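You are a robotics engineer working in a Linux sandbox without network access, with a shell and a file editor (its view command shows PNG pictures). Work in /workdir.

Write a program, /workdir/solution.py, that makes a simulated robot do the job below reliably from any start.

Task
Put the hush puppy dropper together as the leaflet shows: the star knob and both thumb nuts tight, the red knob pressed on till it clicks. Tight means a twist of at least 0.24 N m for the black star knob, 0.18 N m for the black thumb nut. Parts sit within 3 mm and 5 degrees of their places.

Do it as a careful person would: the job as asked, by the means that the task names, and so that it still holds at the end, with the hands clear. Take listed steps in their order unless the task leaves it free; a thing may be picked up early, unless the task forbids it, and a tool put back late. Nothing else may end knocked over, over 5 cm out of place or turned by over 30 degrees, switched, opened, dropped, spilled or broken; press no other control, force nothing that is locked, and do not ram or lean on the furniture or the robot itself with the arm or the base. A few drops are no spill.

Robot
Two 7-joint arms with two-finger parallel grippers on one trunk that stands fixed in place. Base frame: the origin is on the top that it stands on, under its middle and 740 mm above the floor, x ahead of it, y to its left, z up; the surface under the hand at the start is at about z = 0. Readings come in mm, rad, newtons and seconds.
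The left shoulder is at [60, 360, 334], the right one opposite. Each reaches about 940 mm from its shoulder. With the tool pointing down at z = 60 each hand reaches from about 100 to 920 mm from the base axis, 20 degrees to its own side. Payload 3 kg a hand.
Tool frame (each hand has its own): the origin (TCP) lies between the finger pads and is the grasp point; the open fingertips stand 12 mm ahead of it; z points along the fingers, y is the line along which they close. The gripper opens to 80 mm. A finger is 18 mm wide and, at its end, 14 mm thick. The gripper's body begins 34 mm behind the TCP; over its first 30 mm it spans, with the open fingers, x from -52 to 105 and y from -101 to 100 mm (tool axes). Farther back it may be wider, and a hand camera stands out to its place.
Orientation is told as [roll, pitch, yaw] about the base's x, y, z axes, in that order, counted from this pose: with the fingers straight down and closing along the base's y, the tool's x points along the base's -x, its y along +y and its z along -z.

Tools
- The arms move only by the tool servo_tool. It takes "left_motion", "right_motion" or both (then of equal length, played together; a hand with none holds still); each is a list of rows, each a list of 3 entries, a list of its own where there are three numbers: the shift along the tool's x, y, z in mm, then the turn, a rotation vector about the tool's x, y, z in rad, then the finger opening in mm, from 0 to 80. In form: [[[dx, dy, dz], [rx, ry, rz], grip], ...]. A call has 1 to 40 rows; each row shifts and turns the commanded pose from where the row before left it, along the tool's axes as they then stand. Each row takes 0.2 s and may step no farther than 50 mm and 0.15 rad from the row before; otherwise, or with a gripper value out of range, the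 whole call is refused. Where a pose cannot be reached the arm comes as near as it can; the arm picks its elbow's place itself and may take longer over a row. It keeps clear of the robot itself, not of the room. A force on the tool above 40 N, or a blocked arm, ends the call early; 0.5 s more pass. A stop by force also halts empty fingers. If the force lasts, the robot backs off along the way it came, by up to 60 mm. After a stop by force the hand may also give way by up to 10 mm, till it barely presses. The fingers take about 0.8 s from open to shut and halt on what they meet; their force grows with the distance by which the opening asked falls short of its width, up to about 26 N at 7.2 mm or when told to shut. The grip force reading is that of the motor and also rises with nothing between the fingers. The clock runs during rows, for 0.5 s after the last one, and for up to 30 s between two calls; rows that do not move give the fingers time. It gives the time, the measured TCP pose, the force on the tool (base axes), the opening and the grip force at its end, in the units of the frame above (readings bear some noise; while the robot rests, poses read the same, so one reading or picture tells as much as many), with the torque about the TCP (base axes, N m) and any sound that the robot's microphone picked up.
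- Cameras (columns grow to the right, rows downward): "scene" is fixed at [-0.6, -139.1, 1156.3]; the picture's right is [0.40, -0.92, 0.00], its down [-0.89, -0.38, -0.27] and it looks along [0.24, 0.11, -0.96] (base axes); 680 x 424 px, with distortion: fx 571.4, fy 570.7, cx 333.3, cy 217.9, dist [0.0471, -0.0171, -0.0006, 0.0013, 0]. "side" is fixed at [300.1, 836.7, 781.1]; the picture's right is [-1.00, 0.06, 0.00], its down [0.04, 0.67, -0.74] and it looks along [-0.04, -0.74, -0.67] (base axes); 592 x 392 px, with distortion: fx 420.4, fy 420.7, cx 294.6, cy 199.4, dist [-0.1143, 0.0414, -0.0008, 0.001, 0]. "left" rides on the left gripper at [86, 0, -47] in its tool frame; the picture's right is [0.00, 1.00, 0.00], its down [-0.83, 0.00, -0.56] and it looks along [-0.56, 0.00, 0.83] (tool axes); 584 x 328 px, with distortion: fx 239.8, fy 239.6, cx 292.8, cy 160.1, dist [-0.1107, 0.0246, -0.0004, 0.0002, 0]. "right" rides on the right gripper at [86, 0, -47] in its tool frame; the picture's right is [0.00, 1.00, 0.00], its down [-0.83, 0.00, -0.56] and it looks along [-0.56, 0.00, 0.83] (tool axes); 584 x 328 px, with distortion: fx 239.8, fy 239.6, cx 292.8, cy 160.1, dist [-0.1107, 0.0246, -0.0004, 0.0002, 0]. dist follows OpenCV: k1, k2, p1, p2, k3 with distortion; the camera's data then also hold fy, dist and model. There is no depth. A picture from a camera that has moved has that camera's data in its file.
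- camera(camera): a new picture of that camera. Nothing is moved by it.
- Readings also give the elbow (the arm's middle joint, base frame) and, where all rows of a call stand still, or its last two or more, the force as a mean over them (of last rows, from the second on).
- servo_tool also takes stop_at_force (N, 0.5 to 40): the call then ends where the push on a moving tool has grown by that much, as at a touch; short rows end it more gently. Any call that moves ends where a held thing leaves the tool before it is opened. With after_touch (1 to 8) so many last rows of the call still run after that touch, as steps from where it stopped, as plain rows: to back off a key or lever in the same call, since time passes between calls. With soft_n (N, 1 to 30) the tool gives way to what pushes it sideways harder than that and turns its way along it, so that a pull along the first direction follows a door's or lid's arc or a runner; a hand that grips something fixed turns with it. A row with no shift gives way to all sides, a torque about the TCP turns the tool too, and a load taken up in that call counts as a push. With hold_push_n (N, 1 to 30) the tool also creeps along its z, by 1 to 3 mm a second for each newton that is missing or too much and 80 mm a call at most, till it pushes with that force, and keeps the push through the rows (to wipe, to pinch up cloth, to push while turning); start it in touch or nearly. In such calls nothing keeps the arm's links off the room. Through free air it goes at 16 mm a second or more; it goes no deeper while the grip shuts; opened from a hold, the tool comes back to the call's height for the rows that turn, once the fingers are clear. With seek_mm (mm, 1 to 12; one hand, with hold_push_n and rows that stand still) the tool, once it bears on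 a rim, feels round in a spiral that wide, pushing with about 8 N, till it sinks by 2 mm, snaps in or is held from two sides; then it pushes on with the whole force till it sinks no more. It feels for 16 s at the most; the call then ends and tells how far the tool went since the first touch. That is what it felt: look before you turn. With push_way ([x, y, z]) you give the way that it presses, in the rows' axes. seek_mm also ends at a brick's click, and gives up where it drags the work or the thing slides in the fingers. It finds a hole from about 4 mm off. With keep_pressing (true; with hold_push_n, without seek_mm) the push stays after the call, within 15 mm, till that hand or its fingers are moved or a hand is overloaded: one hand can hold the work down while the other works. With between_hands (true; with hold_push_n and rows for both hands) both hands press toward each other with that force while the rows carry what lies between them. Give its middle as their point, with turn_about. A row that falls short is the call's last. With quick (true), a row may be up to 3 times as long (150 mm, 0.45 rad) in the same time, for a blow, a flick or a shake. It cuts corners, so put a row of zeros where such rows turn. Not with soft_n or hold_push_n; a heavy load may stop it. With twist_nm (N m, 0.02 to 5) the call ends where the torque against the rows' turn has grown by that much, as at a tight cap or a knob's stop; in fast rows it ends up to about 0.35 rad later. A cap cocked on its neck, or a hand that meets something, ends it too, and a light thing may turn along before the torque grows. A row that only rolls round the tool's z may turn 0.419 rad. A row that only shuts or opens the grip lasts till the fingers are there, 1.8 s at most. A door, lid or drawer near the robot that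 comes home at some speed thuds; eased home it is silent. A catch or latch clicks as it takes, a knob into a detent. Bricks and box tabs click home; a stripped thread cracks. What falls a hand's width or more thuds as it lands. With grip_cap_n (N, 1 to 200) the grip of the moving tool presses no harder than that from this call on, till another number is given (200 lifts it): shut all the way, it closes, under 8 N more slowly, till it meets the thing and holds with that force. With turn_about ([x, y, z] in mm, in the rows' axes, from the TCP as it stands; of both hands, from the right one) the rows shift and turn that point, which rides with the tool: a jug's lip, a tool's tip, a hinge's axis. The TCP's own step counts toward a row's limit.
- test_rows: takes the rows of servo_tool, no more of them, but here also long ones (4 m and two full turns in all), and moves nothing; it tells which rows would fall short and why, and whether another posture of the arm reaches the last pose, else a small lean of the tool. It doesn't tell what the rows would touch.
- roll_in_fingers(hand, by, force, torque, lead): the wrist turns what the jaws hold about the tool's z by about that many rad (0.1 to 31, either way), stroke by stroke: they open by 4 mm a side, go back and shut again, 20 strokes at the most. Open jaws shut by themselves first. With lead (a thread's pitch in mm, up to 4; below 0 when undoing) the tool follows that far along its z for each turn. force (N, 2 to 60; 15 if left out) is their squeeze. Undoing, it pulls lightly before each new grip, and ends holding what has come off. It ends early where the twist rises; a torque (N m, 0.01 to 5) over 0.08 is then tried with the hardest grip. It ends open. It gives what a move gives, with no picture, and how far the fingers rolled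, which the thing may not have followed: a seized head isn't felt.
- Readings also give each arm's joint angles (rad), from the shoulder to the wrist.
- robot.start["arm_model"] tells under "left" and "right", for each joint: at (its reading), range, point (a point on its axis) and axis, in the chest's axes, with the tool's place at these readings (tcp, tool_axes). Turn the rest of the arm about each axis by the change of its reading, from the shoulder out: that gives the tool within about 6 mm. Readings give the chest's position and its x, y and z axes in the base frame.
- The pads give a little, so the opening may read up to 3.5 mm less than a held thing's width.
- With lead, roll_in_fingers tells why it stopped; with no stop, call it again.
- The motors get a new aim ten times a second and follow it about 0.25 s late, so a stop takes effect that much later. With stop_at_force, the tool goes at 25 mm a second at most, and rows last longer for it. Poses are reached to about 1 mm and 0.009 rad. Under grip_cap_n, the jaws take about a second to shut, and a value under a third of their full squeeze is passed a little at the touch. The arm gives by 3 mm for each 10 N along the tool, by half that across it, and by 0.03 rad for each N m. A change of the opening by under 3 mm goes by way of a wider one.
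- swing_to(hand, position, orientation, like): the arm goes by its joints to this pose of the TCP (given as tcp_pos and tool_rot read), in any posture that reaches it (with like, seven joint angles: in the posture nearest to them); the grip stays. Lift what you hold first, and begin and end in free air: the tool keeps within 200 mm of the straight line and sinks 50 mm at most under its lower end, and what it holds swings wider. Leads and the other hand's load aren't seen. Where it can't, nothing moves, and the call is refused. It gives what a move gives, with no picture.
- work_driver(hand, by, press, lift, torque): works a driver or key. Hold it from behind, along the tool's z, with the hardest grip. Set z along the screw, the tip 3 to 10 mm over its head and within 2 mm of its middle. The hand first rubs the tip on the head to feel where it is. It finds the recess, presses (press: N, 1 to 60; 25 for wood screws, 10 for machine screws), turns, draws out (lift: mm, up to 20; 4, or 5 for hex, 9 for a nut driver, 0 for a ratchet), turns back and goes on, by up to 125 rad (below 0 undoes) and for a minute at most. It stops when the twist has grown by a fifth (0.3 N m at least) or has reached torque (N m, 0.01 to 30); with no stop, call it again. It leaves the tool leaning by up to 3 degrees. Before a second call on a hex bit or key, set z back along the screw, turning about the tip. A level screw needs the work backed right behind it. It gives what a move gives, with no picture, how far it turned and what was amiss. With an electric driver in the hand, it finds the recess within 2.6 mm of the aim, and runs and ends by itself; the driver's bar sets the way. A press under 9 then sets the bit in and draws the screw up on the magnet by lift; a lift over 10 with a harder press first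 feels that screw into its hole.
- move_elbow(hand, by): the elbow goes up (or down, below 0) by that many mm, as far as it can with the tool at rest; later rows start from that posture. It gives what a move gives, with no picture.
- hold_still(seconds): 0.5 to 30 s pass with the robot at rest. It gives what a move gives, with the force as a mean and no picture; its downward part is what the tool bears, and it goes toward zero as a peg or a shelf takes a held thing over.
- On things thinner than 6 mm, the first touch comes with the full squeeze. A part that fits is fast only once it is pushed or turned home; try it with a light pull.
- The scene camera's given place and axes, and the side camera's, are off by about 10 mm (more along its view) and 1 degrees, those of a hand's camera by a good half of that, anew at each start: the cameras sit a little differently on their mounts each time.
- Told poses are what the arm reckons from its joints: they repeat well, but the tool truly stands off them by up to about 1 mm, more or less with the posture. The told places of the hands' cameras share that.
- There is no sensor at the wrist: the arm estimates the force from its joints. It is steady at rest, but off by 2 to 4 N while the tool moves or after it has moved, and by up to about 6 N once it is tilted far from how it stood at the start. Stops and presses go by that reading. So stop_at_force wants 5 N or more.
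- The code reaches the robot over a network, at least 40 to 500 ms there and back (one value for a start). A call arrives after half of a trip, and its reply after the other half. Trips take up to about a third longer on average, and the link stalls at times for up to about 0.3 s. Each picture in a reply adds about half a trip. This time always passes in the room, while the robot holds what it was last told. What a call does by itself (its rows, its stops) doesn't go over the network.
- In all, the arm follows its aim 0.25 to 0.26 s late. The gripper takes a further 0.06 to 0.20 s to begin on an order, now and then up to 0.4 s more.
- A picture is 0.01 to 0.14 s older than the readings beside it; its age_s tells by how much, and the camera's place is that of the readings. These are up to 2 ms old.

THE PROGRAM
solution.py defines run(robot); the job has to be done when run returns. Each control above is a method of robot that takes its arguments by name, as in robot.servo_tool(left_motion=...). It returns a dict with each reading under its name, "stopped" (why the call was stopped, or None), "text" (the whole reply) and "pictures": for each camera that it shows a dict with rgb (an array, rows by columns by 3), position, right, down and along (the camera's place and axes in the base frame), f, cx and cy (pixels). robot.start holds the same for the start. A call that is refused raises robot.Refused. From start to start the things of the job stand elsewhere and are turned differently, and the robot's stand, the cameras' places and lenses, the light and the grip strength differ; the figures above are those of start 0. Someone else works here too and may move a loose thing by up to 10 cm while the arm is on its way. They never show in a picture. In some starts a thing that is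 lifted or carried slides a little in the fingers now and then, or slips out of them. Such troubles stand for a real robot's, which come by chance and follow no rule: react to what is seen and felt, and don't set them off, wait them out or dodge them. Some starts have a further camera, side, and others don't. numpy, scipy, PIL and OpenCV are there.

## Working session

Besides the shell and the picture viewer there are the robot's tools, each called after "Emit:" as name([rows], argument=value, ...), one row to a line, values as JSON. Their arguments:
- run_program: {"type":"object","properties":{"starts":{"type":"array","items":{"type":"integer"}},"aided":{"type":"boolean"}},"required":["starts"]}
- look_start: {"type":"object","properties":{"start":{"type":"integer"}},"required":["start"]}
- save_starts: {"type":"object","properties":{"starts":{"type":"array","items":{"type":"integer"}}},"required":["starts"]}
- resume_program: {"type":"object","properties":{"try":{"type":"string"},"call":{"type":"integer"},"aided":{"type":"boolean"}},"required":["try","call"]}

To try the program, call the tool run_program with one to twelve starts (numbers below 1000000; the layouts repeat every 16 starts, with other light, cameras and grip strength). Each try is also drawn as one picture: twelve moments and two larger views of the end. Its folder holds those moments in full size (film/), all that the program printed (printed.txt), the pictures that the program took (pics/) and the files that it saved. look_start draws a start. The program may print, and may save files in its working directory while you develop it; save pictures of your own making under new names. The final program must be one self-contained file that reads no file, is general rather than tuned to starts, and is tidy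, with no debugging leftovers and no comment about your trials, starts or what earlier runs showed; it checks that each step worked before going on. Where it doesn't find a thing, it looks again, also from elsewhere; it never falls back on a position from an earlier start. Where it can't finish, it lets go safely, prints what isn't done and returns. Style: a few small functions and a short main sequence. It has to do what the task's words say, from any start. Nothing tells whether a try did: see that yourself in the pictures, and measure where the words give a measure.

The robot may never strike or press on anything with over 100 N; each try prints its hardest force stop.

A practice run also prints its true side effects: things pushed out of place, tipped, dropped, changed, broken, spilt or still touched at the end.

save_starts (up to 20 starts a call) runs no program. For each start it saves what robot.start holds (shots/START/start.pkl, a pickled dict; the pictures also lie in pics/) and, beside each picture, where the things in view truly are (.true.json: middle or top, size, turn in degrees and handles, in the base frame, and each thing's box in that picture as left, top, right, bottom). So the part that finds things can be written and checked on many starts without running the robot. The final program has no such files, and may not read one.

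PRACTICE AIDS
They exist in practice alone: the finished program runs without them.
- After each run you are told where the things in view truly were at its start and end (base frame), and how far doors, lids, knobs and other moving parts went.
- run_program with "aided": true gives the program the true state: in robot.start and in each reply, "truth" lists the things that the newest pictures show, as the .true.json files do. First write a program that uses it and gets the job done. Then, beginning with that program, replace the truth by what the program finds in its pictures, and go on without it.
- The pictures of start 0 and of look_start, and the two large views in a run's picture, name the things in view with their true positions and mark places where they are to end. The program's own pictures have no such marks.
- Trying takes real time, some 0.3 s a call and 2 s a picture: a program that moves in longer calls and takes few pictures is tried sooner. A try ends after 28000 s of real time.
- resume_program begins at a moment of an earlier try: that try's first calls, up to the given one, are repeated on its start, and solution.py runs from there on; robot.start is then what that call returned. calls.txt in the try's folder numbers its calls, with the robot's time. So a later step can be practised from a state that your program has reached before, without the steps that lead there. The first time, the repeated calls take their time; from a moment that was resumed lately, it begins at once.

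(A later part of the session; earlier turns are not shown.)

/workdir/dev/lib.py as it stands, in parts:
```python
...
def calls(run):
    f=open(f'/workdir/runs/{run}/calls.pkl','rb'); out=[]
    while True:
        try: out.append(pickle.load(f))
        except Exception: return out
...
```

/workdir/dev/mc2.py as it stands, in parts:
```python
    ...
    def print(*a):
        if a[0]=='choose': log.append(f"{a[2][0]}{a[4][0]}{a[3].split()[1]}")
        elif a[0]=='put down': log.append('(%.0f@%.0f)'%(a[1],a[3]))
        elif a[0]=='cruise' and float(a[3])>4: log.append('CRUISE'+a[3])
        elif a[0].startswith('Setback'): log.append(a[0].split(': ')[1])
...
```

```bash
cd /workdir && cat src/50_arm.py; cat runs/028_start107/printed.txt; wc -l runs/028_start107/calls.txt; ls runs/028_start107 runs/028_start107/pics | head -30
```

```text
# ---------------------------------------------------------------- the arms

HAND_SPHERES = np.array([(0, 0, -170, 85), (0, 0, -120, 85), (0, 70, -65, 62), (0, -70, -65, 62), (80, 0, -60, 68)])
SPHERE_RADII = np.append(np.repeat([105, 98, 95], 6), HAND_SPHERES[:, 3])


class Arm:
    """One arm with its gripper and camera. load is the part that it has in a hold, posed in the tool's frame."""

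    def __init__(self, robot, side, readings):
        self.robot, self.side, self.readings = robot, side, readings
        self.mount, self.cast, self.opening, self.load, self.hold = MOUNT, 0, 80.0, None, None
        model = readings["arm_model"][side]
        chest = frame(np.transpose(readings["chest axes"]), readings["chest position"])
        self.zero, self.limits = np.array(model["at"]), np.transpose(model["range"])
        self.points, self.axes = apply(chest, model["point"]), unit(model["axis"] @ chest[:3, :3].T)
        self.zero_pose = chest @ frame(np.transpose(model["tool_axes"]), model["tcp"])
        self.sense = np.sign(self.axes[0, 2])

    def chain(self, joints):
        """For rows of joint angles: the tool poses, and each joint's point and axis."""
        pose, points, axes = np.tile(np.eye(4), (len(joints), 1, 1)), [], []
        for angle, point, axis in zip((joints - self.zero).T, self.points, self.axes):
            points.append(pose[:, :3, :3] @ point + pose[:, :3, 3])
            axes.append(pose[:, :3, :3] @ axis)
            pose = pose @ turn(angle[:, None] * axis, point)
        return pose @ self.zero_pose, np.stack(points, 1), np.stack(axes, 1)

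    def solve(self, goals, joints, rounds):
        """The joint angles nearest to the given ones for tool poses, and whether these are reached."""
        for _ in range(rounds):
            pose, points, axes = self.chain(joints)
            error = np.hstack([(goals - pose)[:, :3, 3], 250 * turn_vector(goals @ inverse(pose))])
            effect = np.concatenate([np.cross(axes, pose[:, None, :3, 3] - points), 250 * axes], 2)
            step = effect @ np.linalg.solve(effect.transpose(0, 2, 1) @ effect + 400 * np.eye(6), error[..., None])
            step = step[..., 0] / np.maximum(abs(step).max(1) / 0.25, 1)
            joints = np.clip(joints + step, self.limits[0] + 0.1, self.limits[1] - 0.1)
        return joints, norm(error, axis=1) < 1

    def postures(self, goals):
        """Elbow-up joint angles for tool poses, and whether these are reached."""
        wrist = goals[:, :3, 3] - 200 * goals[:, :3, 2] - self.points[0]
        bearing = np.arctan2(wrist[:, 1], wrist[:, 0])
        yaw = np.arctan2(-goals[:, 1, 0] - goals[:, 0, 1], goals[:, 1, 1] - goals[:, 0, 0])
        joints, middle = np.tile([0, 0, 0, 2.3, 0, 0.85, 0], (len(goals), 1)), self.limits[:, 6].mean()
        joints[:, 0] = self.sense * bearing
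        joints[:, 6] = (self.sense * (bearing - yaw) - middle + np.pi) % (2 * np.pi) + middle - np.pi
        return self.solve(goals, joints, 40)

    def track(self, ways, joints):
        """The joint angles with which the arm follows rows of tool poses, starting from the given ones."""
        course = [np.broadcast_to(joints, (len(ways), 7))]
        for goals in ways.swapaxes(0, 1):
            course.append(self.solve(goals, course[-1], 6)[0])
        return np.stack(course[1:], 1)

    def spare_angles(self, joints):
        return np.minimum(joints - self.limits[0], self.limits[1] - joints)

    def spheres(self, joints):
        """The middles of the spheres that stand for the upper arm, forearm, wrist and hand."""
        poses, points, _ = self.chain(joints)
        links = np.linspace(points[:, [1, 3, 4]], points[:, [3, 4, 6]], 6, axis=2).reshape(len(joints), -1, 3)
        return np.hstack([links, HAND_SPHERES[:, :3] @ poses[:, :3, :3].transpose(0, 2, 1) + poses[:, None, :3, 3]])

    def link_points(self, joints):
        """Points inside the upper arm, the wrist and the forearm, which bulges to one side."""
        _, points, axes = self.chain(joints)
        bulge = np.linspace(points[:, 3], points[:, 5] + 70 * axes[:, 5], 4, axis=1)
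        return np.hstack([self.spheres(joints)[:, :-len(HAND_SPHERES)], bulge])

    def elbow_edge(self, joints):
        """The least y that the elbow takes up."""
        _, points, axes = self.chain(joints)
        return points[:, 3, 1] - 60 * abs(axes[:, 3, 1]) - 65

    def reading(self, name):
        return np.array(self.readings[f"{self.side}_{name}"], float)

    @property
    def pose(self):
        return frame(Rotation.from_euler("xyz", self.reading("tool_rot")).as_matrix(), self.reading("tcp_pos")) @ DOWN

    @property
    def joints(self):
        return self.reading("joint angles")

    @property
    def sounds(self):
        """What has been heard since a part was last picked up."""
        return self.readings.get("sounds", "")

    def heard_click(self):
        return "snap" in self.sounds or "click" in self.sounds

    @property
    def width(self):
        return float(self.reading("gripper_width"))

    def call(self, tool, **arguments):
        try:
            reply = getattr(self.robot, tool)(**arguments)
        except self.robot.Refused as refusal:
            raise Refusal(f"{tool} was refused ({refusal})") from refusal
        self.readings.update(reply, sounds=f"{self.sounds} {reply.get('heard') or ''}".strip())
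        if self.load and self.width < min(self.hold.width / 2, self.hold.limits[0]):
            self.load = None
            raise Setback(f"the {self.hold.kind} slipped out of the fingers")
        return reply

    def rows(self, poses):
        changes = inverse([self.pose, *poses[:-1]]) @ poses
        return [[change[:3, 3].tolist(), turn_vector(change).tolist(), self.opening] for change in changes]

    def servo(self, poses, **options):
        return self.call("servo_tool", **{f"{self.side}_motion": self.rows(poses)}, **options)

    def can_follow(self, *goals):
        return "every row is in reach" in self.call("test_rows", **{f"{self.side}_motion": self.rows(goals)})["text"]

    def follow(self, goals, step, **options):
        """Moves straight from goal to goal and tells what stopped it. A load that only slides does not."""
        stretches = zip((self.pose, *goals), goals)
        poses = np.concatenate([steps(start, end, step, min(step / 60, 0.12)) for start, end in stretches])
        for first in range(0, len(poses), 40):
            stop = self.servo(poses[first:first + 40], **options)["stopped"]
            if stop and "left the tool" in stop:
                return self.follow(poses[norm(poses - self.pose, axis=(1, 2)).argmin():], step, **options)
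            if stop:
                return stop
        return None

    def glide(self, *goals, step=35):
        """Moves through free air."""
        if stop := self.follow(goals, step):
            raise Setback(f"the {self.side} hand was stopped ({stop})")

    def feel(self, goal, force=6):
        """Moves straight and slowly; tells whether a touch ended the move."""
        return bool(self.follow([goal], 2.5, stop_at_force=force))

    def push(self, force, rows=5, **options):
        """Presses straight down with this force."""
        return self.servo([self.pose] * rows, hold_push_n=force, push_way=(-self.pose[2, :3]).tolist(), **options)

    def swing(self, goal, joints):
        orientation = Rotation.from_matrix((goal @ DOWN)[:3, :3]).as_euler("xyz")
        reply = self.call("swing_to", hand=self.side, position=goal[:3, 3].tolist(),
                          orientation=orientation.tolist(), like=joints.tolist())
        if reply["stopped"]:
            raise Setback(f"the {self.side} arm was stopped ({reply['stopped']})")

    def grip(self, opening):
        self.opening = float(opening)
        self.servo([self.pose] * 2, grip_cap_n=200)

    def straddle(self, hold, tool):
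        """Brings the open fingers to both sides of a part."""
        self.hold, self.opening = hold, hold.opening
        self.glide(tool @ shift(-35 * Z), step=12)
        touched = self.feel(tool @ shift(-8 * Z)) or self.feel(tool)
        if touched and norm(self.pose - tool) > hold.shortfall:
            raise Setback(f"the fingers met something on their way to the {hold.kind}")

    def shut(self):
        self.grip(0)
        if not self.hold.limits[0] < self.width < self.hold.limits[1]:
            raise Setback(f"the fingers missed the {self.hold.kind}")

    def roll(self, angle, pitch, about, speed=0.4, **options):
        """Turns the hand about an axis along its fingers, following a thread; tells what stopped it."""
        count = int(abs(angle) / speed) + 1
        rows = [[[0, 0, pitch * angle / count / 2 / np.pi], [0, 0, angle / count], self.opening]] * count
        reply = self.call("servo_tool", **{f"{self.side}_motion": rows}, turn_about=[*about[:2], 0], **options)
        return reply["stopped"]

    def look(self):
        self.call("hold_still", seconds=0.5)
        picture = self.call("camera", camera=self.side)["pictures"][self.side]
        return View(picture, self.pose, self.width, self.mount, self.cast, self.load)

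    def measure_load(self, view):
        """Corrects the load's pose if it has sunk or turned between the pads."""
        plumb = turn(np.arctan2(view.tool[2, 0], -view.tool[2, 2]) * Y) @ shift(-5 * Z)
        views, load = [View(view.picture, plumb, view.opening, self.mount)], self.load.moved(plumb)

        def fitted(part, slack, reaches):
            return part.moved(fit([part], views, slack, (), reaches, pivot=np.zeros(3)))

        # One picture tells the distance of a small part badly, and little at all about the spring's faint outline.
        sideways, proof = 5 if load.shape.radius > 60 else 0.15, 0.17 if load.kind == "spring" else 0.06
        firm = fitted(load, (0.2, 0.3, 0.3, 0.005, 0.01, 0.005), (4, 3, 2))
        options = [(support([firm], views) + proof, firm)]
        for drop, angle in product((0, 3.5, 7), (0, -0.12, 0.12)):
            guess = firm.moved(shift(drop * Z) @ turn(angle * Y))
            slid = fitted(guess, (sideways, 0.3, 5, 0.005, 0.2, 0.01), (8, 5, 3, 2))
            options.append((support([slid], views) - norm(slid.skin - firm.skin, axis=1).mean() / 100, slid))
        before = self.load  # dev
        self.load = ranked(options)[0][1].moved(inverse(plumb))
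        print("load", self.load.centre - before.centre, np.degrees(turn_vector(self.load.pose @ inverse(before.pose))), "%.2f -> %.2f" % (options[0][0] - proof, max(o[0] for o in options[1:])), versus(self.load.moved(self.pose))); keep("load", load.kind, self.pose @ self.load.pose, self.pose @ before.pose)  # dev


# ---------------------------------------------------------------- free space

def hand_boxes(width, opening):
    """The hand's half on tool +y as boxes: lower and upper corners, and the gap wanted round each."""
    inner, outer = width / 2, opening / 2
    boxes = np.array([(-9.5, inner, -9, 9.5, outer + 15, 10.5, 3), (-11, inner, -17, 11, outer + 22, -9, 4),
                      (-12, inner + 6, -34, 12, outer + 27, -17, 4), (-32, 0, -110, 32, 103, -34, 8),
                      (-52, 0, -95, 105, 22, -34, 8), (-55, 0, -210, 55, 55, -110, 20)])
    return boxes[:, :3], boxes[:, 3:6], boxes[:, 6]


def hand_gaps(boxes, tool, points):
    """The distances of points from the hand, in units of the wanted gap."""
    low, high, wanted = boxes
    local = (points - tool[:3, 3]) @ tool[:3, :3]
    local[:, 1] = abs(local[:, 1])
    near = (local[:, 2] < 22) & (local[:, 1] < 130) & (abs(local[:, 0] - 20) < 120)
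    gaps, local = np.full(len(points), 9.0), local[near, None]
    gaps[near] = (norm(local - np.clip(local, low, high), axis=2) / wanted).min(1)
    return gaps


def gap_cost(gaps):
    return 2 * np.exp(-2 * np.maximum(gaps, 0)) + BLOCKED * (gaps < 0.15)


def column(x, y, radii, heights):
    levels = np.arange(10, heights[-1], 15)
    return turned(*zip(np.interp(levels, heights, radii), levels), at=(x, y)).reshape(-1, 3)


def leaflet_heights(marks, width=425, depth=200, height=265):
    """How high the leaning leaflet may stand over each cell of the table, judged by the marks on its face."""
    marks = np.vstack([Z, marks[marks[:, 2] > 40]])
    corners = np.random.default_rng(0).choice(marks, (3, 400))
    normals = unit(np.cross(corners[1] - corners[0], corners[2] - corners[0]))
    on_plane = (abs(((marks[:, None] - corners[0]) * normals).sum(2)) < 3) & (abs(abs(normals[:, 2]) - 0.5) < 0.2)
    face = marks[on_plane[:, on_plane.sum(0).argmax()]]
    if len(face) < 30:
        return np.zeros(TABLE.shape[:2])
    normal = np.linalg.eigh(np.cov(face.T))[1][:, 0]
    heights, along = (face.mean(0) - TABLE) @ normal / normal[2], unit(np.cross(normal, Z))
    first, last = np.percentile(face @ along, (1, 99))
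    within = (TABLE @ along > last - width) & (TABLE @ along < first + width)
    return np.clip(heights, 0, height) * within * (heights * abs(normal[2]) < depth * norm(normal[:2]))


AWKWARD, BLOCKED = 20, 100
CEILING, RIGHT_WALL = 390, -540
HAND_UNDERSIDE = np.array([
    *product((0,), (-50, 0, 50), (12,)), *product((-40, 40), (-100, -50, 0, 50, 100), (-34, -110)),
    *product((105,), (0,), (-34, -95)), *product((-60, 60), (-60, 60), (-170, -250, -330))])
TRUNK = np.vstack([column(0, 0, (50, 48, 0), (0, 130, 165)), column(-60, 0, (26, 26), (0, 800)),
                   *[column(60, y, (78, 60, 65, 105, 105, 60), (0, 140, 220, 290, 370, 410)) for y in (360, -360)]])


class Room:
    """What is known of the table: loose and seated parts, the boards, the leaflet, and space not seen to be free."""

    def __init__(self):
        self.loose, self.seated, self.fixtures = [], [], []
        self.floor, self.back_wall = np.zeros(TABLE.shape[:2]), 660
        self.bare, self.once_bare = np.zeros((2,) + TABLE.shape[:2], bool)
        self.leaflet, self.unseen, self.risk = np.zeros((0, 3)), np.zeros((0, 3)), np.zeros(0)

    def things(self, without=None):
        return [part for part in self.loose + self.seated + self.fixtures if part is not without]

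    def chart(self, views):
        self.chart_floor(views)
        marks = landmarks(views)
        marks = marks[self.lookup(self.bare, marks) == 0]
        heights = leaflet_heights(marks) * ~ndimage.binary_erosion(self.bare)
        covered = ndimage.binary_dilation(heights > 0, iterations=3)
        tops, rim = TABLE + heights[..., None] * Z, (heights > 0) & ~ndimage.binary_erosion(heights > 0)
        self.leaflet = np.vstack([tops[heights > 0][::2], *np.linspace(TABLE[rim][::2], tops[rim][::2], 16)])
        self.chart_space(views, ~self.bare & ~covered, marks[self.lookup(covered, marks) == 0])

    def chart_floor(self, views):
        """Maps the bare table, which ends at the wall, and the boards on it."""
        outlines = [part.skin for part in self.loose + self.seated]
        patches, _ = ndimage.label(top_view(views, "ground", 4, outlines) > 0.6)
        self.bare = ndimage.binary_fill_holes(patches == np.bincount(patches[patches > 0]).argmax())
        self.once_bare |= self.bare
        self.back_wall = TABLE[self.bare.sum(1) > 20, 0, 0].max()
        yellow = ndimage.binary_opening(self.bare * top_view(views, "yellow", 8, outlines) > 0.5, iterations=2)
        patches, count = ndimage.label(ndimage.binary_dilation(yellow, iterations=5))
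        self.floor[:] = 0
        for label in range(1, count + 1):
            cv2.fillConvexPoly(self.floor, cv2.convexHull(np.argwhere((yellow * patches).T == label)), 8)

    def chart_space(self, views, unknown, marks):
        """Keeps the space over unknown cells through which no table was seen; beneath marks it is surely taken."""
        cells = TABLE[::3, ::3][unknown[::3, ::3], None] + np.arange(20, 280, 15)[:, None] * Z
        free = np.zeros(cells.shape[:2], bool)
        for view in views:
            ground = cv2.morphologyEx(view.colours["ground"] * view.clear, cv2.MORPH_OPEN, np.ones((7, 7)))
            landing = view.eye + (cells - view.eye) * view.eye[2] / np.maximum(view.eye - cells, 1)[..., 2:]
            free |= (self.lookup(self.bare, landing) > 0) & (sample(ground, view.project(cells)) > 128)
        self.unseen = cells[(free.cumsum(1) == 0) & (cells[..., 0] < self.back_wall)]
        beneath = (marks[:, None] - np.arange(10, 280, 15)[:, None] * Z).reshape(-1, 3)
        self.risk = 0.004 + 0.3 * np.exp(-self.unseen[:, 2] / 30) + 3 * (cKDTree(beneath).query(self.unseen)[0] < 18)

    @staticmethod
    def lookup(chart, points):
        return sample(chart.astype(np.float32), (points - TABLE[0, 0])[..., 1::-1] / CELL)

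    def grounded(self, part):
        return part.moved(shift((self.lookup(self.floor, part.skin).min() - part.skin[:, 2].min()) * Z))

    def skins(self, without=None):
        return np.vstack([self.leaflet, *[part.skin for part in self.things(without)]])

    def obstacles(self, without=None):
        return np.vstack([TRUNK, self.skins(without)])

    def crowding(self, tools, width, opening, without=None):
        """A cost for each tool pose that grows as the hand nears anything."""
        boxes = low, high, wanted = hand_boxes(width, opening)
        corners = np.array([np.where(pick, low, high) * (1, side, 1)
                            for *pick, side in product((0, 1), (0, 1), (0, 1), (1, -1))])
        placed = corners.reshape(-1, 3) @ tools[:, :3, :3].transpose(0, 2, 1) + tools[:, None, :3, 3]
        heights = (placed[..., 2] - self.lookup(self.floor, placed)) / np.tile(wanted, len(corners))
        costs = gap_cost(2 * heights.min(1)) + gap_cost((self.back_wall - placed[..., 0].max(1)) / 20)
        middle, spread = tools[:, :3, 3].mean(0), norm(np.ptp(tools[:, :3, 3], axis=0)) + 260
        solid, near = self.obstacles(without), norm(self.unseen - middle, axis=1) < spread
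        solid, unseen, risk = solid[norm(solid - middle, axis=1) < spread], self.unseen[near], self.risk[near]
        for index in np.flatnonzero(costs < BLOCKED):
            costs[index] += gap_cost(hand_gaps(boxes, tools[index], solid).min(initial=9))
            costs[index] += risk[hand_gaps(boxes, tools[index], unseen) < 1].sum()
        return costs

    def headroom(self, tools, load):
        """How far each tool pose has to rise for the hand and its load to be well above everything."""
        cloud = np.vstack([self.skins(), self.unseen[(self.risk > 1) | (self.unseen[:, 2] < 90)]])
        tops = np.full(TABLE.shape[:2], 35.0 if load else 140.0 if self.bare.any() else 250.0)
        cells = np.ravel_multi_index(((cloud - TABLE[0, 0])[:, :2].T / CELL).astype(int), tops.shape, mode="clip")
        np.maximum.at(tops.ravel(), cells, cloud[:, 2])
        body = np.vstack([HAND_UNDERSIDE, load.skin[:100]]) if load else HAND_UNDERSIDE
        placed = body @ tools[:, :3, :3].transpose(0, 2, 1) + tools[:, None, :3, 3]
        return (self.lookup(ndimage.maximum_filter(tops, 17), placed) + 35 - placed[..., 2]).max(1)

    def distance_to_tall(self, spots, without):
        cloud = np.vstack([self.obstacles(without), self.unseen])
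        return cKDTree(cloud[cloud[:, 2] > 45, :2]).query(spots[:, :2])[0]

    def free_spots(self, radius, without):
        """Places on the table or a board with this much level, empty room round them."""
        empty = self.bare & (ndimage.morphological_gradient(self.floor, 3) == 0)
        spots = (TABLE + self.floor[..., None] * Z)[ndimage.distance_transform_edt(empty) * CELL > min(radius, 50)]
        return spots[cKDTree(self.obstacles(without)[:, :2]).query(spots[:, :2])[0] > radius]

The dropper is assembled.
1164 runs/028_start107/calls.txt
runs/028_start107:
calls.txt
film
film.png
pics
printed.txt
solution.py

runs/028_start107/pics:
000_left.json
000_left.png
000_right.json
000_right.png
000_scene.json
000_scene.png
000_side.json
000_side.png
007_left.json
007_left.png
016_left.json
016_left.png
025_left.json
025_left.png
035_left.json
035_left.png
044_left.json
044_left.png
049_left.json
049_left.png
058_left.json
```

```bash
cd /workdir && cat src/60_plan.py
```

```text
# ---------------------------------------------------------------- grasps

TILTS = np.radians([*range(-180, 180, 15), -158, -38, -22, 22, 38, 158])


class Hold:
    """A way of gripping a kind of part.

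    places lists (point, closing direction, cost) in the part's frame, depths how far the TCP may stay
    behind such a point. The fingers come with the opening and close to about the width, within the
    limits; they still get a grip if a touch stops them early by no more than the shortfall.
    """

    def __init__(self, kind, places, depths, width, opening, shortfall=4.5, limits=None):
        self.kind, self.places, self.depths = kind, places, depths
        self.width, self.opening, self.shortfall = width, float(opening), shortfall
        self.limits = limits or (max(width - 6, width / 2), width + 4)

    @cached_property
    def grasps(self):
        """The tool poses in the part's frame, and their costs."""
        boxes, found = hand_boxes(self.width + 6, self.opening), []
        for (point, closing, cost), tilt, depth in product(self.places, TILTS, self.depths):
            along = -Y if closing[2] else -Z
            pose = frame(np.column_stack([np.cross(closing, along), closing, along]), point)
            pose = pose @ turn(tilt * Y) @ shift(-depth * Z)
            if (along[2] or abs(tilt) < 0.1) and hand_gaps(boxes, pose, SHAPES[self.kind].skin).min() > 0.1:
                found.append((pose, cost + 2 * abs(tilt) + 0.15 * abs(depth - self.depths[0])))
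        return [np.array(column) for column in zip(*found)]


def across(*heights):
    return [((0, 0, height), X, 0.4 * rank) for rank, height in enumerate(heights)]


def both_ways(places):
    return [(point, sign * closing, cost) for point, closing, cost in places for sign in (1, -1)]


def radial(radius, height, middle, turns):
    ways = [apply(turn((middle + angle) * Z), X) for angle in turns]
    return both_ways([(radius * way + height * Z, way, abs(angle)) for way, angle in zip(ways, turns)])


HOLDS = [
    Hold("cup", across(18), (0, 5, 9), 55.6, 68),
    Hold("arm", both_ways([((0, y, 9), X, abs(y - 44) / 15) for y in (34, 44, 58, 72)]), (4.5, 7), 35.8, 48),
    Hold("arm", both_ways([((x, 0, 9), Y, 4) for x in (-39, 39)]), (4.5, 7), 19.6, 30),
    Hold("star knob", radial(0.6, 20, 0, [0]), (0, 5, 9), 35.5, 47),
    Hold("star knob", both_ways([((0, 0, 20), apply(turn(a * Z), X), 3) for a in (-0.21, 0.21)]), (0, 5, 9), 35.5, 47),
    Hold("nozzle", across(39), (9, 5, 0), 46, 57),
    Hold("nozzle", [((0, 0, 52), X, 3)], (4, 8), 30, 38),
    Hold("ring", radial(18.6, 2.5, 0, [0]), (11,), 8.7, 21),
    Hold("hopper", radial(50.5, 68, np.pi / 2, (0, 0.35, -0.35, 0.7, -0.7, 0.95, -0.95)), (0, 5), 3, 22, 12),
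    Hold("plunger", across(104), (0, 4, 7), 12, 32),
    Hold("plunger", [((0, 0, z), X, 4) for z in (44, 70, 90, 110)], (3, 7, 10), 12, 24),
    Hold("spring", across(27, 20), (5, 0, 9), 19.4, 31),
    Hold("spring", [((0, 0, 16.2), Z, 3)], (5, 9, 12, 14), 32.5, 43),
    Hold("bridge", [((x, 0, 5), Y, abs(x) / 20) for x in (0, 18, -18)], (8,), 24, 38),
    Hold("bridge", [((x, 0, 5), Y, 4 + abs(x) / 20) for x in range(-75, 76, 25)], (8, 11), 24, 34),
    Hold("bridge", [((x, 0, 5), Z, 4 + abs(x) / 20) for x in range(-60, 61, 40)], (5, 12), 10, 22),
    Hold("thumb nut", across(9), (5, 7, 9, 11), 27.6, 38),
    Hold("red knob", across(22.4), (0, 4), 32, 43),
]
SYMMETRY = {"arm": 1, "hopper": 2, "bridge": 2, "star knob": 5}
STAND_OFF = 80
PARKS = {"left": shift((290, 660, CEILING)) @ turn(0.9 * Z) @ DOWN, "right": shift((340, -385, CEILING)) @ DOWN}
Plan = namedtuple("Plan", "cost arm hold pose grasp direct")


def usual_hold(kind):
    return next(hold for hold in HOLDS if hold.kind == kind)


def spins(kind):
    """The turns about its own axis that leave a part as it was."""
    return turn(np.outer(angles(SYMMETRY.get(kind, 24)), Z))


@cache
def final_lean(kind, degrees):
    """The lean at which a part comes to rest when it is set down with about this one."""
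    def height(angle):
        part = Part(kind, turn(np.radians(angle) * X))
        return part.centre[2] - part.skin[:, 2].min()

    degrees = 5 * round(degrees / 5) + 5
    while (lower := min((degrees, degrees - 5, degrees + 5), key=height)) != degrees:
        degrees = lower
    return np.radians(abs(degrees))


def toppled(part):
    """The part as it comes to rest when it is let go on its lowest point."""
    angle = lean(part.pose) - final_lean(part.kind, round(np.degrees(lean(part.pose))))
    return part.moved(turn(angle * unit(np.cross(part.pose[:3, 2], Z)), part.skin[part.skin[:, 2].argmin()]))


def ways_down(part, may_turn):
    """Costs and poses for letting a part go over the origin. The more upright it will stand, the better."""
    degrees, ways = np.round(np.degrees(lean(part.pose)), -1), []
    leans = {(max(degrees - righting, 0), 0) for righting in (0, 45, 60, 75, 180)}
    if degrees > 140:
        # To turn a part over, the hand has to lie so flat that it cannot get quite down to the table.
        leans |= {(100, 10), (90, 10), (90, 22), (85, 34), (75, 44)}
    poses = [(pose, gap) for angle, gap in leans for pose in attitudes({angle, -angle}, 12)]
    for pose, gap in poses if may_turn else [(pose @ part.pose, 0) for pose in attitudes([0], 12)]:
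        held = Part(part.kind, pose)
        final, turned = lean(toppled(held).pose), norm(turn_vector(pose @ inverse(part.pose)))
        cost = 6 * np.sqrt(final) + 9 * (final > 2) + 2 * abs(final - lean(pose)) + 0.3 * turned + gap / 10
        ways.append((cost, shift(-np.append(held.centre[:2], held.skin[:, 2].min() - 0.5 - gap)) @ pose))
    return ways


# ---------------------------------------------------------------- planning

class Planner:
    """Chooses arms, grasps and ways through the room."""

    def __init__(self, arms, room):
        self.arms, self.room = arms, room
        self.parks = {arm: PARKS[arm.side] for arm in arms}

    def other(self, arm):
        return self.arms[arm is self.arms[0]]

    @cache
    def rest_of_robot(self, arm):
        """Spheres (middle, radius) for the trunk and the other arm when it is parked."""
        other = self.other(arm)
        parked = np.column_stack([other.spheres(other.postures(self.parks[other][None])[0])[0], SPHERE_RADII])
        posts = [(*other.points[0, :2], 330, 78), (-60, 0, 800, 25), (0, 0, 130, 22)]
        return np.vstack([parked, [(x, y, z, radius) for x, y, top, radius in posts for z in range(0, top, 60)]])

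    def spare_room(self, arm, joints):
        """For each posture: how far the arm stays from the rest of the robot."""
        robot = self.rest_of_robot(arm)
        gaps = (cdist(arm.spheres(joints).reshape(-1, 3), robot[:, :3]) - robot[:, 3]).min(1)
        return (gaps.reshape(len(joints), -1) - SPHERE_RADII).min(1)

    def strain(self, arm, joints):
        """A cost for each posture from the arm's joint limits and the room that its links need."""
        costs = np.exp(-arm.spare_angles(joints) / 0.15).sum(1) + np.exp(3 - 5 * joints[:, 3]) + 0.3 * joints[:, 2] ** 2
        links, spare = arm.link_points(joints), self.spare_room(arm, joints)
        solid = np.vstack([self.room.skins()[::5], self.room.unseen[self.room.risk > 1]])
        gaps = np.minimum(cKDTree(solid).query(links, distance_upper_bound=200)[0], links[..., 2] - 8).min(1)
        costs += gap_cost((gaps - 62) / 25) + gap_cost((arm.elbow_edge(joints) - RIGHT_WALL) / 25)
        return costs + 3 * np.exp(-spare / 20) + BLOCKED * (spare < -25)

    def reaching(self, arm, tools):
        joints, reached = arm.postures(tools)
        return np.where(reached, self.strain(arm, joints), np.inf)

    def effort(self, arm, hold, tools, without):
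        """A cost for each tool pose of going there, gripping or letting go, and leaving again."""
        shape, tools = tools.shape[:-2], tools.reshape(-1, 4, 4)
        costs, back = np.where(lean(tools) > 1.4, 0.0, np.inf), tools @ shift(-STAND_OFF * Z)
        for poses, share, penalty in ((tools, 1, np.inf), (back, 0.3, np.inf), (shift(50 * Z) @ tools, 0.3, np.inf),
                                      (shift(50 * Z) @ back, 0.1, 3), (shift(100 * Z) @ back, 0.1, 3)):
            for measure in (lambda some: self.room.crowding(some, hold.width, hold.opening, without),
                            lambda some: self.reaching(arm, some)):
                if (possible := costs < BLOCKED).any():
                    more = measure(poses[possible])
                    costs[possible] += np.where(more < BLOCKED, share * more, penalty)
        return costs.reshape(shape)

    def seating(self, arm, hold, grasps, seat, without=None):
        """For each grasp: the cost of seating the part with it, and the part's best pose on the seat."""
        targets = seat @ spins(hold.kind)
        costs = np.full((len(grasps), len(targets)), np.inf)
        usable = lean(grasps) > (np.pi - 0.15 if hold.kind == "ring" else 1.4)
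        costs[usable] = self.effort(arm, hold, targets @ grasps[usable, None], without)
        return costs.min(1), targets[costs.argmin(1)]

    def fitter(self, part, seat):
        """The least cost of seating a part that lies handy, and the arm that has it."""
        hold = usual_hold(part.kind)
        grasps, costs = (column[hold.grasps[1] < 1.9] for column in hold.grasps)
        return cheapest((min(20, *self.seating(arm, hold, grasps, seat, part)[0] + costs), arm) for arm in self.arms)

    def resting(self, arm, hold, grasps, part, fitter):
        """Poses in which the part could be put down for the fitting arm, and their costs with each grasp."""
        spots, targets, prices = self.room.free_spots(part.shape.radius + 22, part), [np.eye(4)], [np.inf]
        places = np.array([arm.points[0], fitter.points[0], part.centre, self.room.seated[0].pose[:3, 3]])
        to_arm, to_fitter, to_part, to_dropper = cdist(places[:, :2], spots[:, :2])
        awkward = ((to_arm - 470) / 300) ** 4 + ((to_fitter - 470) / 160) ** 4 + 2 * (to_part < 60) + to_part / 100
        awkward += 3 * np.exp(-(self.room.distance_to_tall(spots, part) / 90) ** 2)
        awkward += 6 * np.exp(-(to_dropper / 130) ** 2)
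        ways = ways_down(part, may_turn=bool(hold.places))
        for _ in range(min(14 if lean(part.pose) > 2.4 else 4, len(spots))):
            spot, price = spots[awkward.argmin()], awkward.min()
            awkward[norm(spots - spot, axis=1) < 70] += 10
            targets += [shift(spot) @ pose for _, pose in ways]
            prices += [price + cost for cost, _ in ways]
        return np.array(targets), self.effort(arm, hold, np.array(targets) @ grasps[:, None], part) + prices

    def best_rest(self, arm, seat, otherwise):
        """The pose in which to put the held part down; if it stays lying, so that it can be seated from there."""
        part, hold = arm.load.moved(arm.pose), usual_hold(arm.load.kind)
        _, fitter = self.fitter(part, seat)
        targets, [costs] = self.resting(arm, arm.hold, inverse(arm.load.pose)[None], part, fitter)
        grasps = hold.grasps[0][self.seating(fitter, hold, hold.grasps[0], seat)[0] < 8]
        best, least = otherwise, BLOCKED
        for cost, target in sorted(zip(costs, targets), key=lambda option: option[0]):
            if cost + 1 > least:
                break
            if lean(target) > 1.2:
                cost += self.picks(fitter, hold, grasps, Part(part.kind, target), [])[0].min(initial=12)
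            if cost < least:
                best, least = target, cost
        print("put down", least, best[:3, 3], np.degrees(lean(best)))  # dev
        return best

    def short_hop(self, plan, part):
        """The tool poses of a short, low way that takes a part to a level spot, and that of its landing."""
        tool, spots = part.pose @ plan.grasp, self.room.free_spots(part.shape.radius + 10, part)
        offsets = spots - part.pose[:3, 3]
        offsets = offsets[np.argsort(norm(offsets, axis=1))[:200:5]]
        costs = self.effort(plan.arm, plan.hold, shift(offsets + Z) @ tool, part) + norm(offsets, axis=1) / 100
        ways = shift(np.linspace(0, offsets * (1, 1, 0), 6, axis=1) + 14 * Z)
        costs += self.room.crowding((ways @ tool).reshape(-1, 4, 4), 0, 70, part).reshape(len(ways), -1).max(1)
        best = costs.argmin()
        print("hop", offsets[best], costs[best])  # dev
        return (ways @ tool)[best, [0, -1]], shift(offsets[best] + 2 * Z) @ tool

    def pick_costs(self, arm, hold, tools, part, avoid):
        """For each tool pose: the cost of picking the part up with it, higher if one like it has failed."""
        costs = self.effort(arm, hold, tools, part) + 0.5 * (np.pi - lean(tools)) ** 2
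        for failed in avoid:
            change = inverse(failed.pose @ failed.grasp) @ tools
            alike = (norm(change[..., :3, 3], axis=-1) < 20) & (change.trace(0, -2, -1) > 3.8)
            costs += 4 * alike * (failed.arm is arm)
        return costs

    def picks(self, arm, hold, grasps, part, avoid):
        """For each grasp: the cost of picking the part up with it, and the part's pose that goes with it."""
        poses = part.pose @ spins(part.kind)
        if part.kind in REVERSIBLE:
            poses = np.concatenate([poses, poses @ turn(np.pi * X, part.shape.centre)])
        costs = self.pick_costs(arm, hold, poses @ grasps[:, None], part, avoid)
        return costs.min(1), poses[costs.argmin(1)]

    def makeshift(self, arm, part, fitter, avoid):
        """A plan that grips a small part anyhow across its middle, only to get it out of a tight place."""
        hold = Hold(part.kind, [], [], 1.2 * part.shape.radius, 2 * part.shape.radius + 8, limits=(2, 80))
        tilts = turn(list(product((0, 0.2, -0.2), (0, 0.2, -0.2, 0.45, -0.45, 0.75, -0.75), [0]))) @ DOWN
        tools = np.vstack([shift(part.centre + rise * Z) @ turn(heading * Z) @ tilts
                           for rise, heading in product((0, 5, 9, 13), angles(24))])
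        askew = np.sin(np.pi * abs(tools[:, :3, 1] @ part.pose[:3, 2]))
        costs = self.pick_costs(arm, hold, tools, part, avoid) + (tools[:, 2, 3] - part.centre[2]) / 4 + 2 * askew
        grasp = inverse(part.pose) @ tools[costs.argmin()]
        _, rests = self.resting(arm, hold, grasp[None], part, fitter)
        return Plan(AWKWARD + costs.min() + rests.min(), arm, hold, part.pose, grasp, False)

    def access(self, part, *more_things):
        """The least cost of picking a part up, were these things in the room as well."""
        hold = usual_hold(part.kind)
        self.room.fixtures += more_things
        cost = min(self.picks(arm, hold, hold.grasps[0], part, [])[0].min() for arm in self.arms)
        self.room.fixtures = [thing for thing in self.room.fixtures if thing not in more_things]
        return cost

    def choose(self, part, seat, avoid):
        """The best plan for picking a part up: to seat it directly or else to put it down handier first."""
        least, fitter = self.fitter(part, seat)
        holds, plans = [hold for hold in HOLDS if hold.kind == part.kind], []
        for hold, limit in [(holds[0], 1.9), *product(holds, [np.inf])]:
            grasps, costs = (column[hold.grasps[1] < limit] for column in hold.grasps)
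            for arm in self.arms:
                picks, poses = self.picks(arm, hold, grasps, part, avoid)
                direct, staged = np.full((2, len(grasps)), np.inf)
                able = picks < BLOCKED
                direct[able] = (picks + costs)[able] + self.seating(arm, hold, grasps[able], seat, part)[0]
                to_beat = min([BLOCKED, *direct] + [plan.cost for plan in plans])
                if limit == np.inf and picks.min() + least + 3 < to_beat:
                    few = np.argsort(picks + costs / 2)[:min(12, able.sum())]
                    _, rests = self.resting(arm, hold, grasps[few], part, fitter)
                    staged[few] = (picks + costs / 2)[few] + rests.min(1) + least + 3
                totals = np.minimum(direct, staged)
                best = totals.argmin()
                plans.append(Plan(totals[best], arm, hold, poses[best], grasps[best], direct[best] < staged[best]))
            if cheapest(plans).cost < least + 3:
                break
        if cheapest(plans).cost > AWKWARD and part.shape.radius < 36:
            plans += [self.makeshift(arm, part, fitter, avoid) for arm in self.arms]
        plan = cheapest(plans)  # dev
        print("choose", part.kind, plan.arm.side, "total %.1f" % plan.cost, "direct" if plan.direct else "STAGED" if plan.hold.places else "MAKESHIFT", "fitter", fitter.side, "%.1f" % least, "tilt %.0f world %.0f" % (np.degrees(np.pi - lean(plan.grasp)), np.degrees(np.pi - lean(plan.pose @ plan.grasp))), plan.grasp[:3, 3].round())  # dev
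        return cheapest(plans)

    def grasp_pose(self, plan, part):
        """The tool pose for a plan's grasp, leant a little aside if the robot's own body is in the way."""
        tool = part.pose @ plan.grasp
        tools = turn(np.outer((0, 1, -1, 2, -2, 3, -3), 0.013 * tool[:3, 1]), tool[:3, 3] - 200 * Z) @ tool
        free = self.room.crowding(tools, plan.hold.width, plan.hold.opening, part) < BLOCKED
        for option in (tool, *tools[1:][free[1:]]):
            if plan.arm.can_follow(option):
                return option
        raise Setback(f"the {part.kind} is out of reach")

    def free_share(self, arm, joints, stroke):
        """For each posture: the share of a stroke of the wrist that is likely to be free."""
        rolled = (joints[:, None] + np.linspace(0, arm.sense * stroke * np.eye(7)[6], 16)).reshape(-1, 7)
        chances = expit((self.spare_room(arm, rolled) - 5) / 5) * expit((arm.spare_angles(rolled)[:, 6] - 0.3) / 0.1)
        return chances.reshape(len(joints), -1).cumprod(1).mean(1)

    def handiest(self, tools, stroke=0, avoid=()):
        """The best arm and the best of these tool poses from which to roll the wrist by this angle."""
        options = []
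        for arm in self.arms:
            costs = sum(self.reaching(arm, shift(rise * Z) @ tools) for rise in (0, 40, STAND_OFF))
            costs += 3 * self.is_parked(arm) - 16 * self.free_share(arm, arm.postures(tools)[0], stroke)
            costs += sum(6 * (norm(tools - tool, axis=(1, 2)) < 1) for failed, tool in avoid if failed is arm)
            options.append((costs.min(), arm, tools[costs.argmin()]))
        return cheapest(options)[1:]

    def way_cost(self, arm, courses):
        """A cost for each of several ways, which are given as rows of postures."""
        joints = courses[:, 1:].reshape(-1, 7)
        tools = arm.chain(joints)[0]
        costs = self.strain(arm, joints) + self.room.crowding(tools, 0, max(arm.width, arm.opening) + 10)
        costs += BLOCKED * (arm.spare_angles(joints).min(1) < 0.101)
        if arm.load:
            skins = np.array([apply(tool, arm.load.skin[:300]) for tool in tools])
            costs += gap_cost(cKDTree(self.room.obstacles()).query(skins, distance_upper_bound=30)[0].min(1) / 8 - 0.4)
        costs = costs.reshape(len(courses), -1)
        return costs.mean(1) + 5 * (costs.max(1) > BLOCKED)

    def is_free(self, arm, goal):
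        way = np.array([arm.pose, *steps(arm.pose, goal, 8, 0.06)])
        return self.way_cost(arm, arm.track(way[None], arm.joints))[0] < 4 and arm.can_follow(goal)

    def overhead(self, arm, tools):
        """The tool poses, each raised until it is well above everything."""
        rises = np.minimum(np.maximum(self.room.headroom(tools, arm.load), 0), CEILING - tools[:, 2, 3])
        return shift(np.outer(rises, Z)) @ tools

    def way_up(self, arm, pose, joints):
        """A pose above everything that lies on a free straight line from this one, and the posture there."""
        options = []
        for reach, rightings in ((0, [0]), (90, [0, 0.5]), (160, [0.5, 1])):
            ends = [shift((*offset, reach)) @ pose @ turn(righting * np.cross(Z, -pose[2, :3]))
                    for offset in circle(reach, angles(8 if reach else 1)) for righting in rightings]
            tops = self.overhead(arm, np.array(ends))
            courses = arm.track(np.array([between(pose, top, np.linspace(0, 1, 17) ** 1.5) for top in tops]), joints)
            costs = np.where(arm.postures(tops)[1], self.way_cost(arm, courses) + reach / 300, np.inf)
            options += zip(costs, tops, courses[:, -1])
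            cost, top, posture = cheapest(options)
            if cost < 1.8:
                break
        return top, posture

    def crossings(self, arm, goal, posture):
        """Ways over everything to a pose. Each has three stretches; in the second only the wrist rolls."""
        first, fractions, ways = arm.postures(arm.pose[None])[0][0], np.linspace(0, 1, 13), []
        first[6] += 2 * np.pi * round((arm.joints - first)[6] / 2 / np.pi)
        low = min(arm.pose[2, 3], goal[2, 3])
        for (ahead, height), share in product(((0, low), (0, 300), (420, low)), (0.75, 0.5, 1, 0.25, 0)):
            joints = np.tile(first + share * (posture - first), (len(fractions), 1))
            joints[:, 6] = np.linspace(first[6], posture[6], len(fractions))
            roll = arm.chain(joints)[0]
            roll[:, 0, 3], roll[:, 2, 3] = max(roll[0, 0, 3], ahead), height
            way = np.vstack([between(arm.pose, roll[0], fractions), roll, between(roll[-1], goal, fractions)])
            slopes = cdist(way[:, :2, 3], way[:, :2, 3])
            way[1:-1, 2, 3] = (self.overhead(arm, way)[:, 2, 3] - slopes).max(1)[1:-1]
            ways.append(way)
        return np.split(np.array(ways), 3, axis=1)

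    def cruise(self, arm, goal, posture):
        """Crosses in rows, as long swings stray from their line; a swing rolls the wrist on the spot."""
        there, roll, onward = self.crossings(arm, goal, posture)
        before, after = arm.track(there, arm.joints), arm.track(onward[:, ::-1], posture)[:, ::-1]
        courses = np.hstack([before, np.linspace(before[:, -1], after[:, 0], 13, axis=1), after])
        costs = self.way_cost(arm, courses) + np.linspace(0, 0.6, len(courses))
        costs += np.interp([arm.elbow_edge(course).min() - RIGHT_WALL for course in courses], (5, 20, 45), (3, 1, 0))
        # A swing cannot untwist an upper arm that stands upright.
        costs += 3 * abs(after[:, 0, 2] - before[:, -1, 2]) / (1 + (after[:, 0, 1] / 0.08) ** 4)
        choices = np.argsort(costs)[:(costs < costs.min() + 2).sum()]
        way = next((way for way in choices if arm.can_follow(*there[way], *roll[way], *onward[way])), None)
        if way is None and costs.min() > 5:
            raise Setback(f"the {arm.side} arm finds no way")
        way = choices[0] if way is None else way
        print("cruise", arm.side, way, "%.1f" % costs[way], np.array([there[way, 0], roll[way, 0], goal])[:, :3, 3].round().tolist(), (after[way, 0] - before[way, -1]).round(1))  # dev
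        arm.glide(*there[way, 1:], step=45)
        try:
            arm.swing(roll[way, -1], after[way, 0])
        except Refusal:
            arm.glide(*roll[way])
        arm.glide(*onward[way, 1:], step=45)

    def is_parked(self, arm):
        return norm(arm.pose - self.parks[arm]) < 10

    def park(self, arm):
        if not self.is_parked(arm):
            self.travel(arm, self.parks[arm])

    def travel(self, arm, goal):
        """Takes a hand to a pose in free air: straight if that is short or high, and free; else over everything."""
        if goal is not self.parks[arm]:
            self.park(self.other(arm))
        posture = arm.postures(goal[None])[0][0]
        way = steps(arm.pose, goal, 20, np.pi)
        simple = len(way) < 3 or self.room.headroom(way, arm.load).max() < 10
        if not (simple and abs(posture - arm.joints).max() < 0.7 and self.is_free(arm, goal)):
            arm.glide(self.way_up(arm, arm.pose, arm.joints)[0])
            self.cruise(arm, *self.way_up(arm, goal, posture))
        if norm(goal - arm.pose) > 3:
            arm.glide(goal)
```

```bash
cd /workdir && grep -n "twist\|stop" runs/028_start107/calls.txt | tail -90 | cut -c1-220; sed -n 1000,1010p runs/028_start107/calls.txt | cut -c1-250
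```

```text
1000 1641.1 s servo_tool
1001 1646.2 s servo_tool
1002 1648.2 s servo_tool
1003 1649.7 s servo_tool
1004 1650.8 s servo_tool
1005 1652.5 s servo_tool
1006 1657.1 s servo_tool
1007 1658.6 s servo_tool
1008 1661.7 s servo_tool
1009 1662.8 s servo_tool
1010 1664.7 s servo_tool
```

```bash
cd /workdir && python3 - <<'E'
L=[l.split() for l in open('runs/028_start107/calls.txt')]
t0=0;out=[]
for l in L:
    n,t,name=int(l[0]),float(l[1]),l[3]
    if n>800: out.append(f"{n}:{name[:2]}{t-t0:.1f}" if name!='servo_tool' else f"{t-t0:.1f}")
    t0=t
print(' '.join(out))
E
ls runs/028_start107/pics/*.png | tail -45 | xargs -n1 basename | tr '\n' ' '
```

```text
1.5 2.1 803:ho1.4 804:ca0.4 1.5 806:te0.9 3.3 808:sw4.0 3.3 1.1 811:te0.4 1.3 813:ho1.3 814:ca0.4 815:te0.6 1.5 817:ho1.4 818:ca0.3 1.5 820:ho1.3 821:ca0.4 2.6 1.5 2.4 1.6 2.3 827:te0.4 1.2 829:ho1.4 830:ca0.4 831:te0.6 1.5 833:ho1.3 834:ca0.4 1.4 836:ho1.4 837:ca0.4 3.0 839:te0.5 3.4 841:sw6.5 3.3 1.1 1.1 3.2 1.7 1.8 3.0 1.5 3.1 1.1 1.5 3.2 1.4 3.1 1.1 1.7 3.1 1.5 3.1 1.1 1.5 3.5 1.4 3.1 1.1 1.9 2.3 1.7 2.1 1.2 1.6 5.8 1.5 2.3 876:te0.4 1.8 878:ho1.4 879:ca0.4 880:te0.5 1.7 882:ho1.3 883:ca0.4 1.4 885:ho1.4 886:ca0.4 8.7 888:te0.8 3.3 890:sw3.5 3.2 2.2 893:te0.4 2.0 895:ho1.4 896:ca0.4 897:te0.6 1.7 899:ho1.4 900:ca0.4 901:te0.6 1.5 903:ho1.4 904:ca0.4 1.5 906:ho1.3 907:ca0.4 908:te0.8 909:te0.4 910:te0.4 911:te0.4 912:te0.3 913:te0.4 914:te0.3 1.7 3.3 1.8 1.5 2.1 920:ho1.4 921:ca0.4 2.4 923:te0.9 3.3 925:sw2.7 3.3 1.0 928:te0.4 2.1 930:ho1.5 931:ca0.3 932:te0.6 2.2 934:ho1.4 935:ca0.4 1.5 937:ho1.5 938:ca0.3 2.7 1.5 1.7 2.7 1.5 2.3 945:te0.4 1.8 947:ho1.3 948:ca0.4 949:te0.7 1.4 951:ho1.4 952:ca0.4 1.6 954:ho1.4 955:ca0.4 3.6 957:te0.7 3.3 959:sw6.4 3.3 1.1 1.1 3.1 1.7 1.7 3.4 1.7 3.1 1.1 1.4 2.3 1.5 1.7 1.1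 1.5 6.3 1.4 1.5 1.1 1.7 3.1 1.5 3.0 1.1 1.5 3.1 1.5 3.1 1.1 1.6 3.1 1.5 3.0 1.1 1.9 3.9 1.6 3.1 1.0 1.7 5.1 2.0 1.5 1.1 1.7 4.6 1.5 3.1 1.1 1.9 2.3 1.5 1.6 1.1 1.5 6.3 1.5 1.5 1.0 1.5 3.5 1.5 3.2 1.0 1.7 3.1 1.4 2.7 1.1 1.8 3.6 1.5 2.2 1034:te0.4 1.3 1036:ho1.4 1037:ca0.3 1038:te0.6 2.2 1040:ho1.4 1041:ca0.4 2.2 1043:ho1.3 1044:ca0.4 3.0 1046:te0.6 3.3 1048:sw3.5 3.3 1050:te0.4 1.4 1052:ho1.4 1053:ca0.4 1054:te0.5 1.7 1056:ho1.4 1057:ca0.4 1.4 1059:ho1.4 1060:ca0.4 2.6 3.2 1.7 1.7 2.3 1.5 2.3 1068:te0.4 1.5 1070:ho1.3 1071:ca0.4 1072:te0.6 1.7 1074:ho1.3 1075:ca0.5 2.2 1077:ho1.3 1078:ca0.4 6.3 1080:te0.8 3.4 1082:sw1.5 3.4 1.4 1085:te0.4 1.3 1087:ho1.4 1088:ca0.3 1089:te0.6 1.9 1091:ho1.3 1092:ca0.4 1093:te0.5 1.8 1095:ho1.4 1096:ca0.4 1.4 1098:ho1.4 1099:ca0.4 1100:te0.7 1.7 3.2 1.7 1.7 2.3 1106:ho1.3 1107:ca0.4 1.5 1109:te1.0 4.0 1111:sw3.7 3.3 1113:te0.4 1.2 1115:ho1.4 1116:ca0.3 1117:te0.6 1.5 1119:ho1.4 1120:ca0.4 1.5 1122:ho1.3 1123:ca0.4 2.6 1.5 3.2 1.5 3.0 1129:te0.4 1.3 1131:ho1.3 1132:ca0.4 1133:te0.6 1.5 1135:ho1.4 1136:ca0.4 1.4 1138:ho1.4 1139:ca0.4 3.0 1141:te0.7 3.2 1143:sw5.0 3.3 2.1 1.7 2.5 1.8 1149:te0.4 1.3 1151:ho1.4 1152:ca0.4 1153:te0.6 1.5 1155:ho1.3 1156:ca0.4 1.4 1158:ho1.4 1159:ca0.4 3.1 1161:te0.8 3.3 1163:sw2.3 3.2
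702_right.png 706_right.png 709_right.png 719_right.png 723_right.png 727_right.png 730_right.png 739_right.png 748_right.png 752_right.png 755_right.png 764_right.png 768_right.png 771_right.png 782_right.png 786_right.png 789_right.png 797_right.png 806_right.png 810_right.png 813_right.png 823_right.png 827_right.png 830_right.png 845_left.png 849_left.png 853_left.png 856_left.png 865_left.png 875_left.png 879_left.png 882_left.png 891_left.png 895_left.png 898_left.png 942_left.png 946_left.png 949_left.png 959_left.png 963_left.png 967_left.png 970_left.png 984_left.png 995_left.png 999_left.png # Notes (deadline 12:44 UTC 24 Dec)
```

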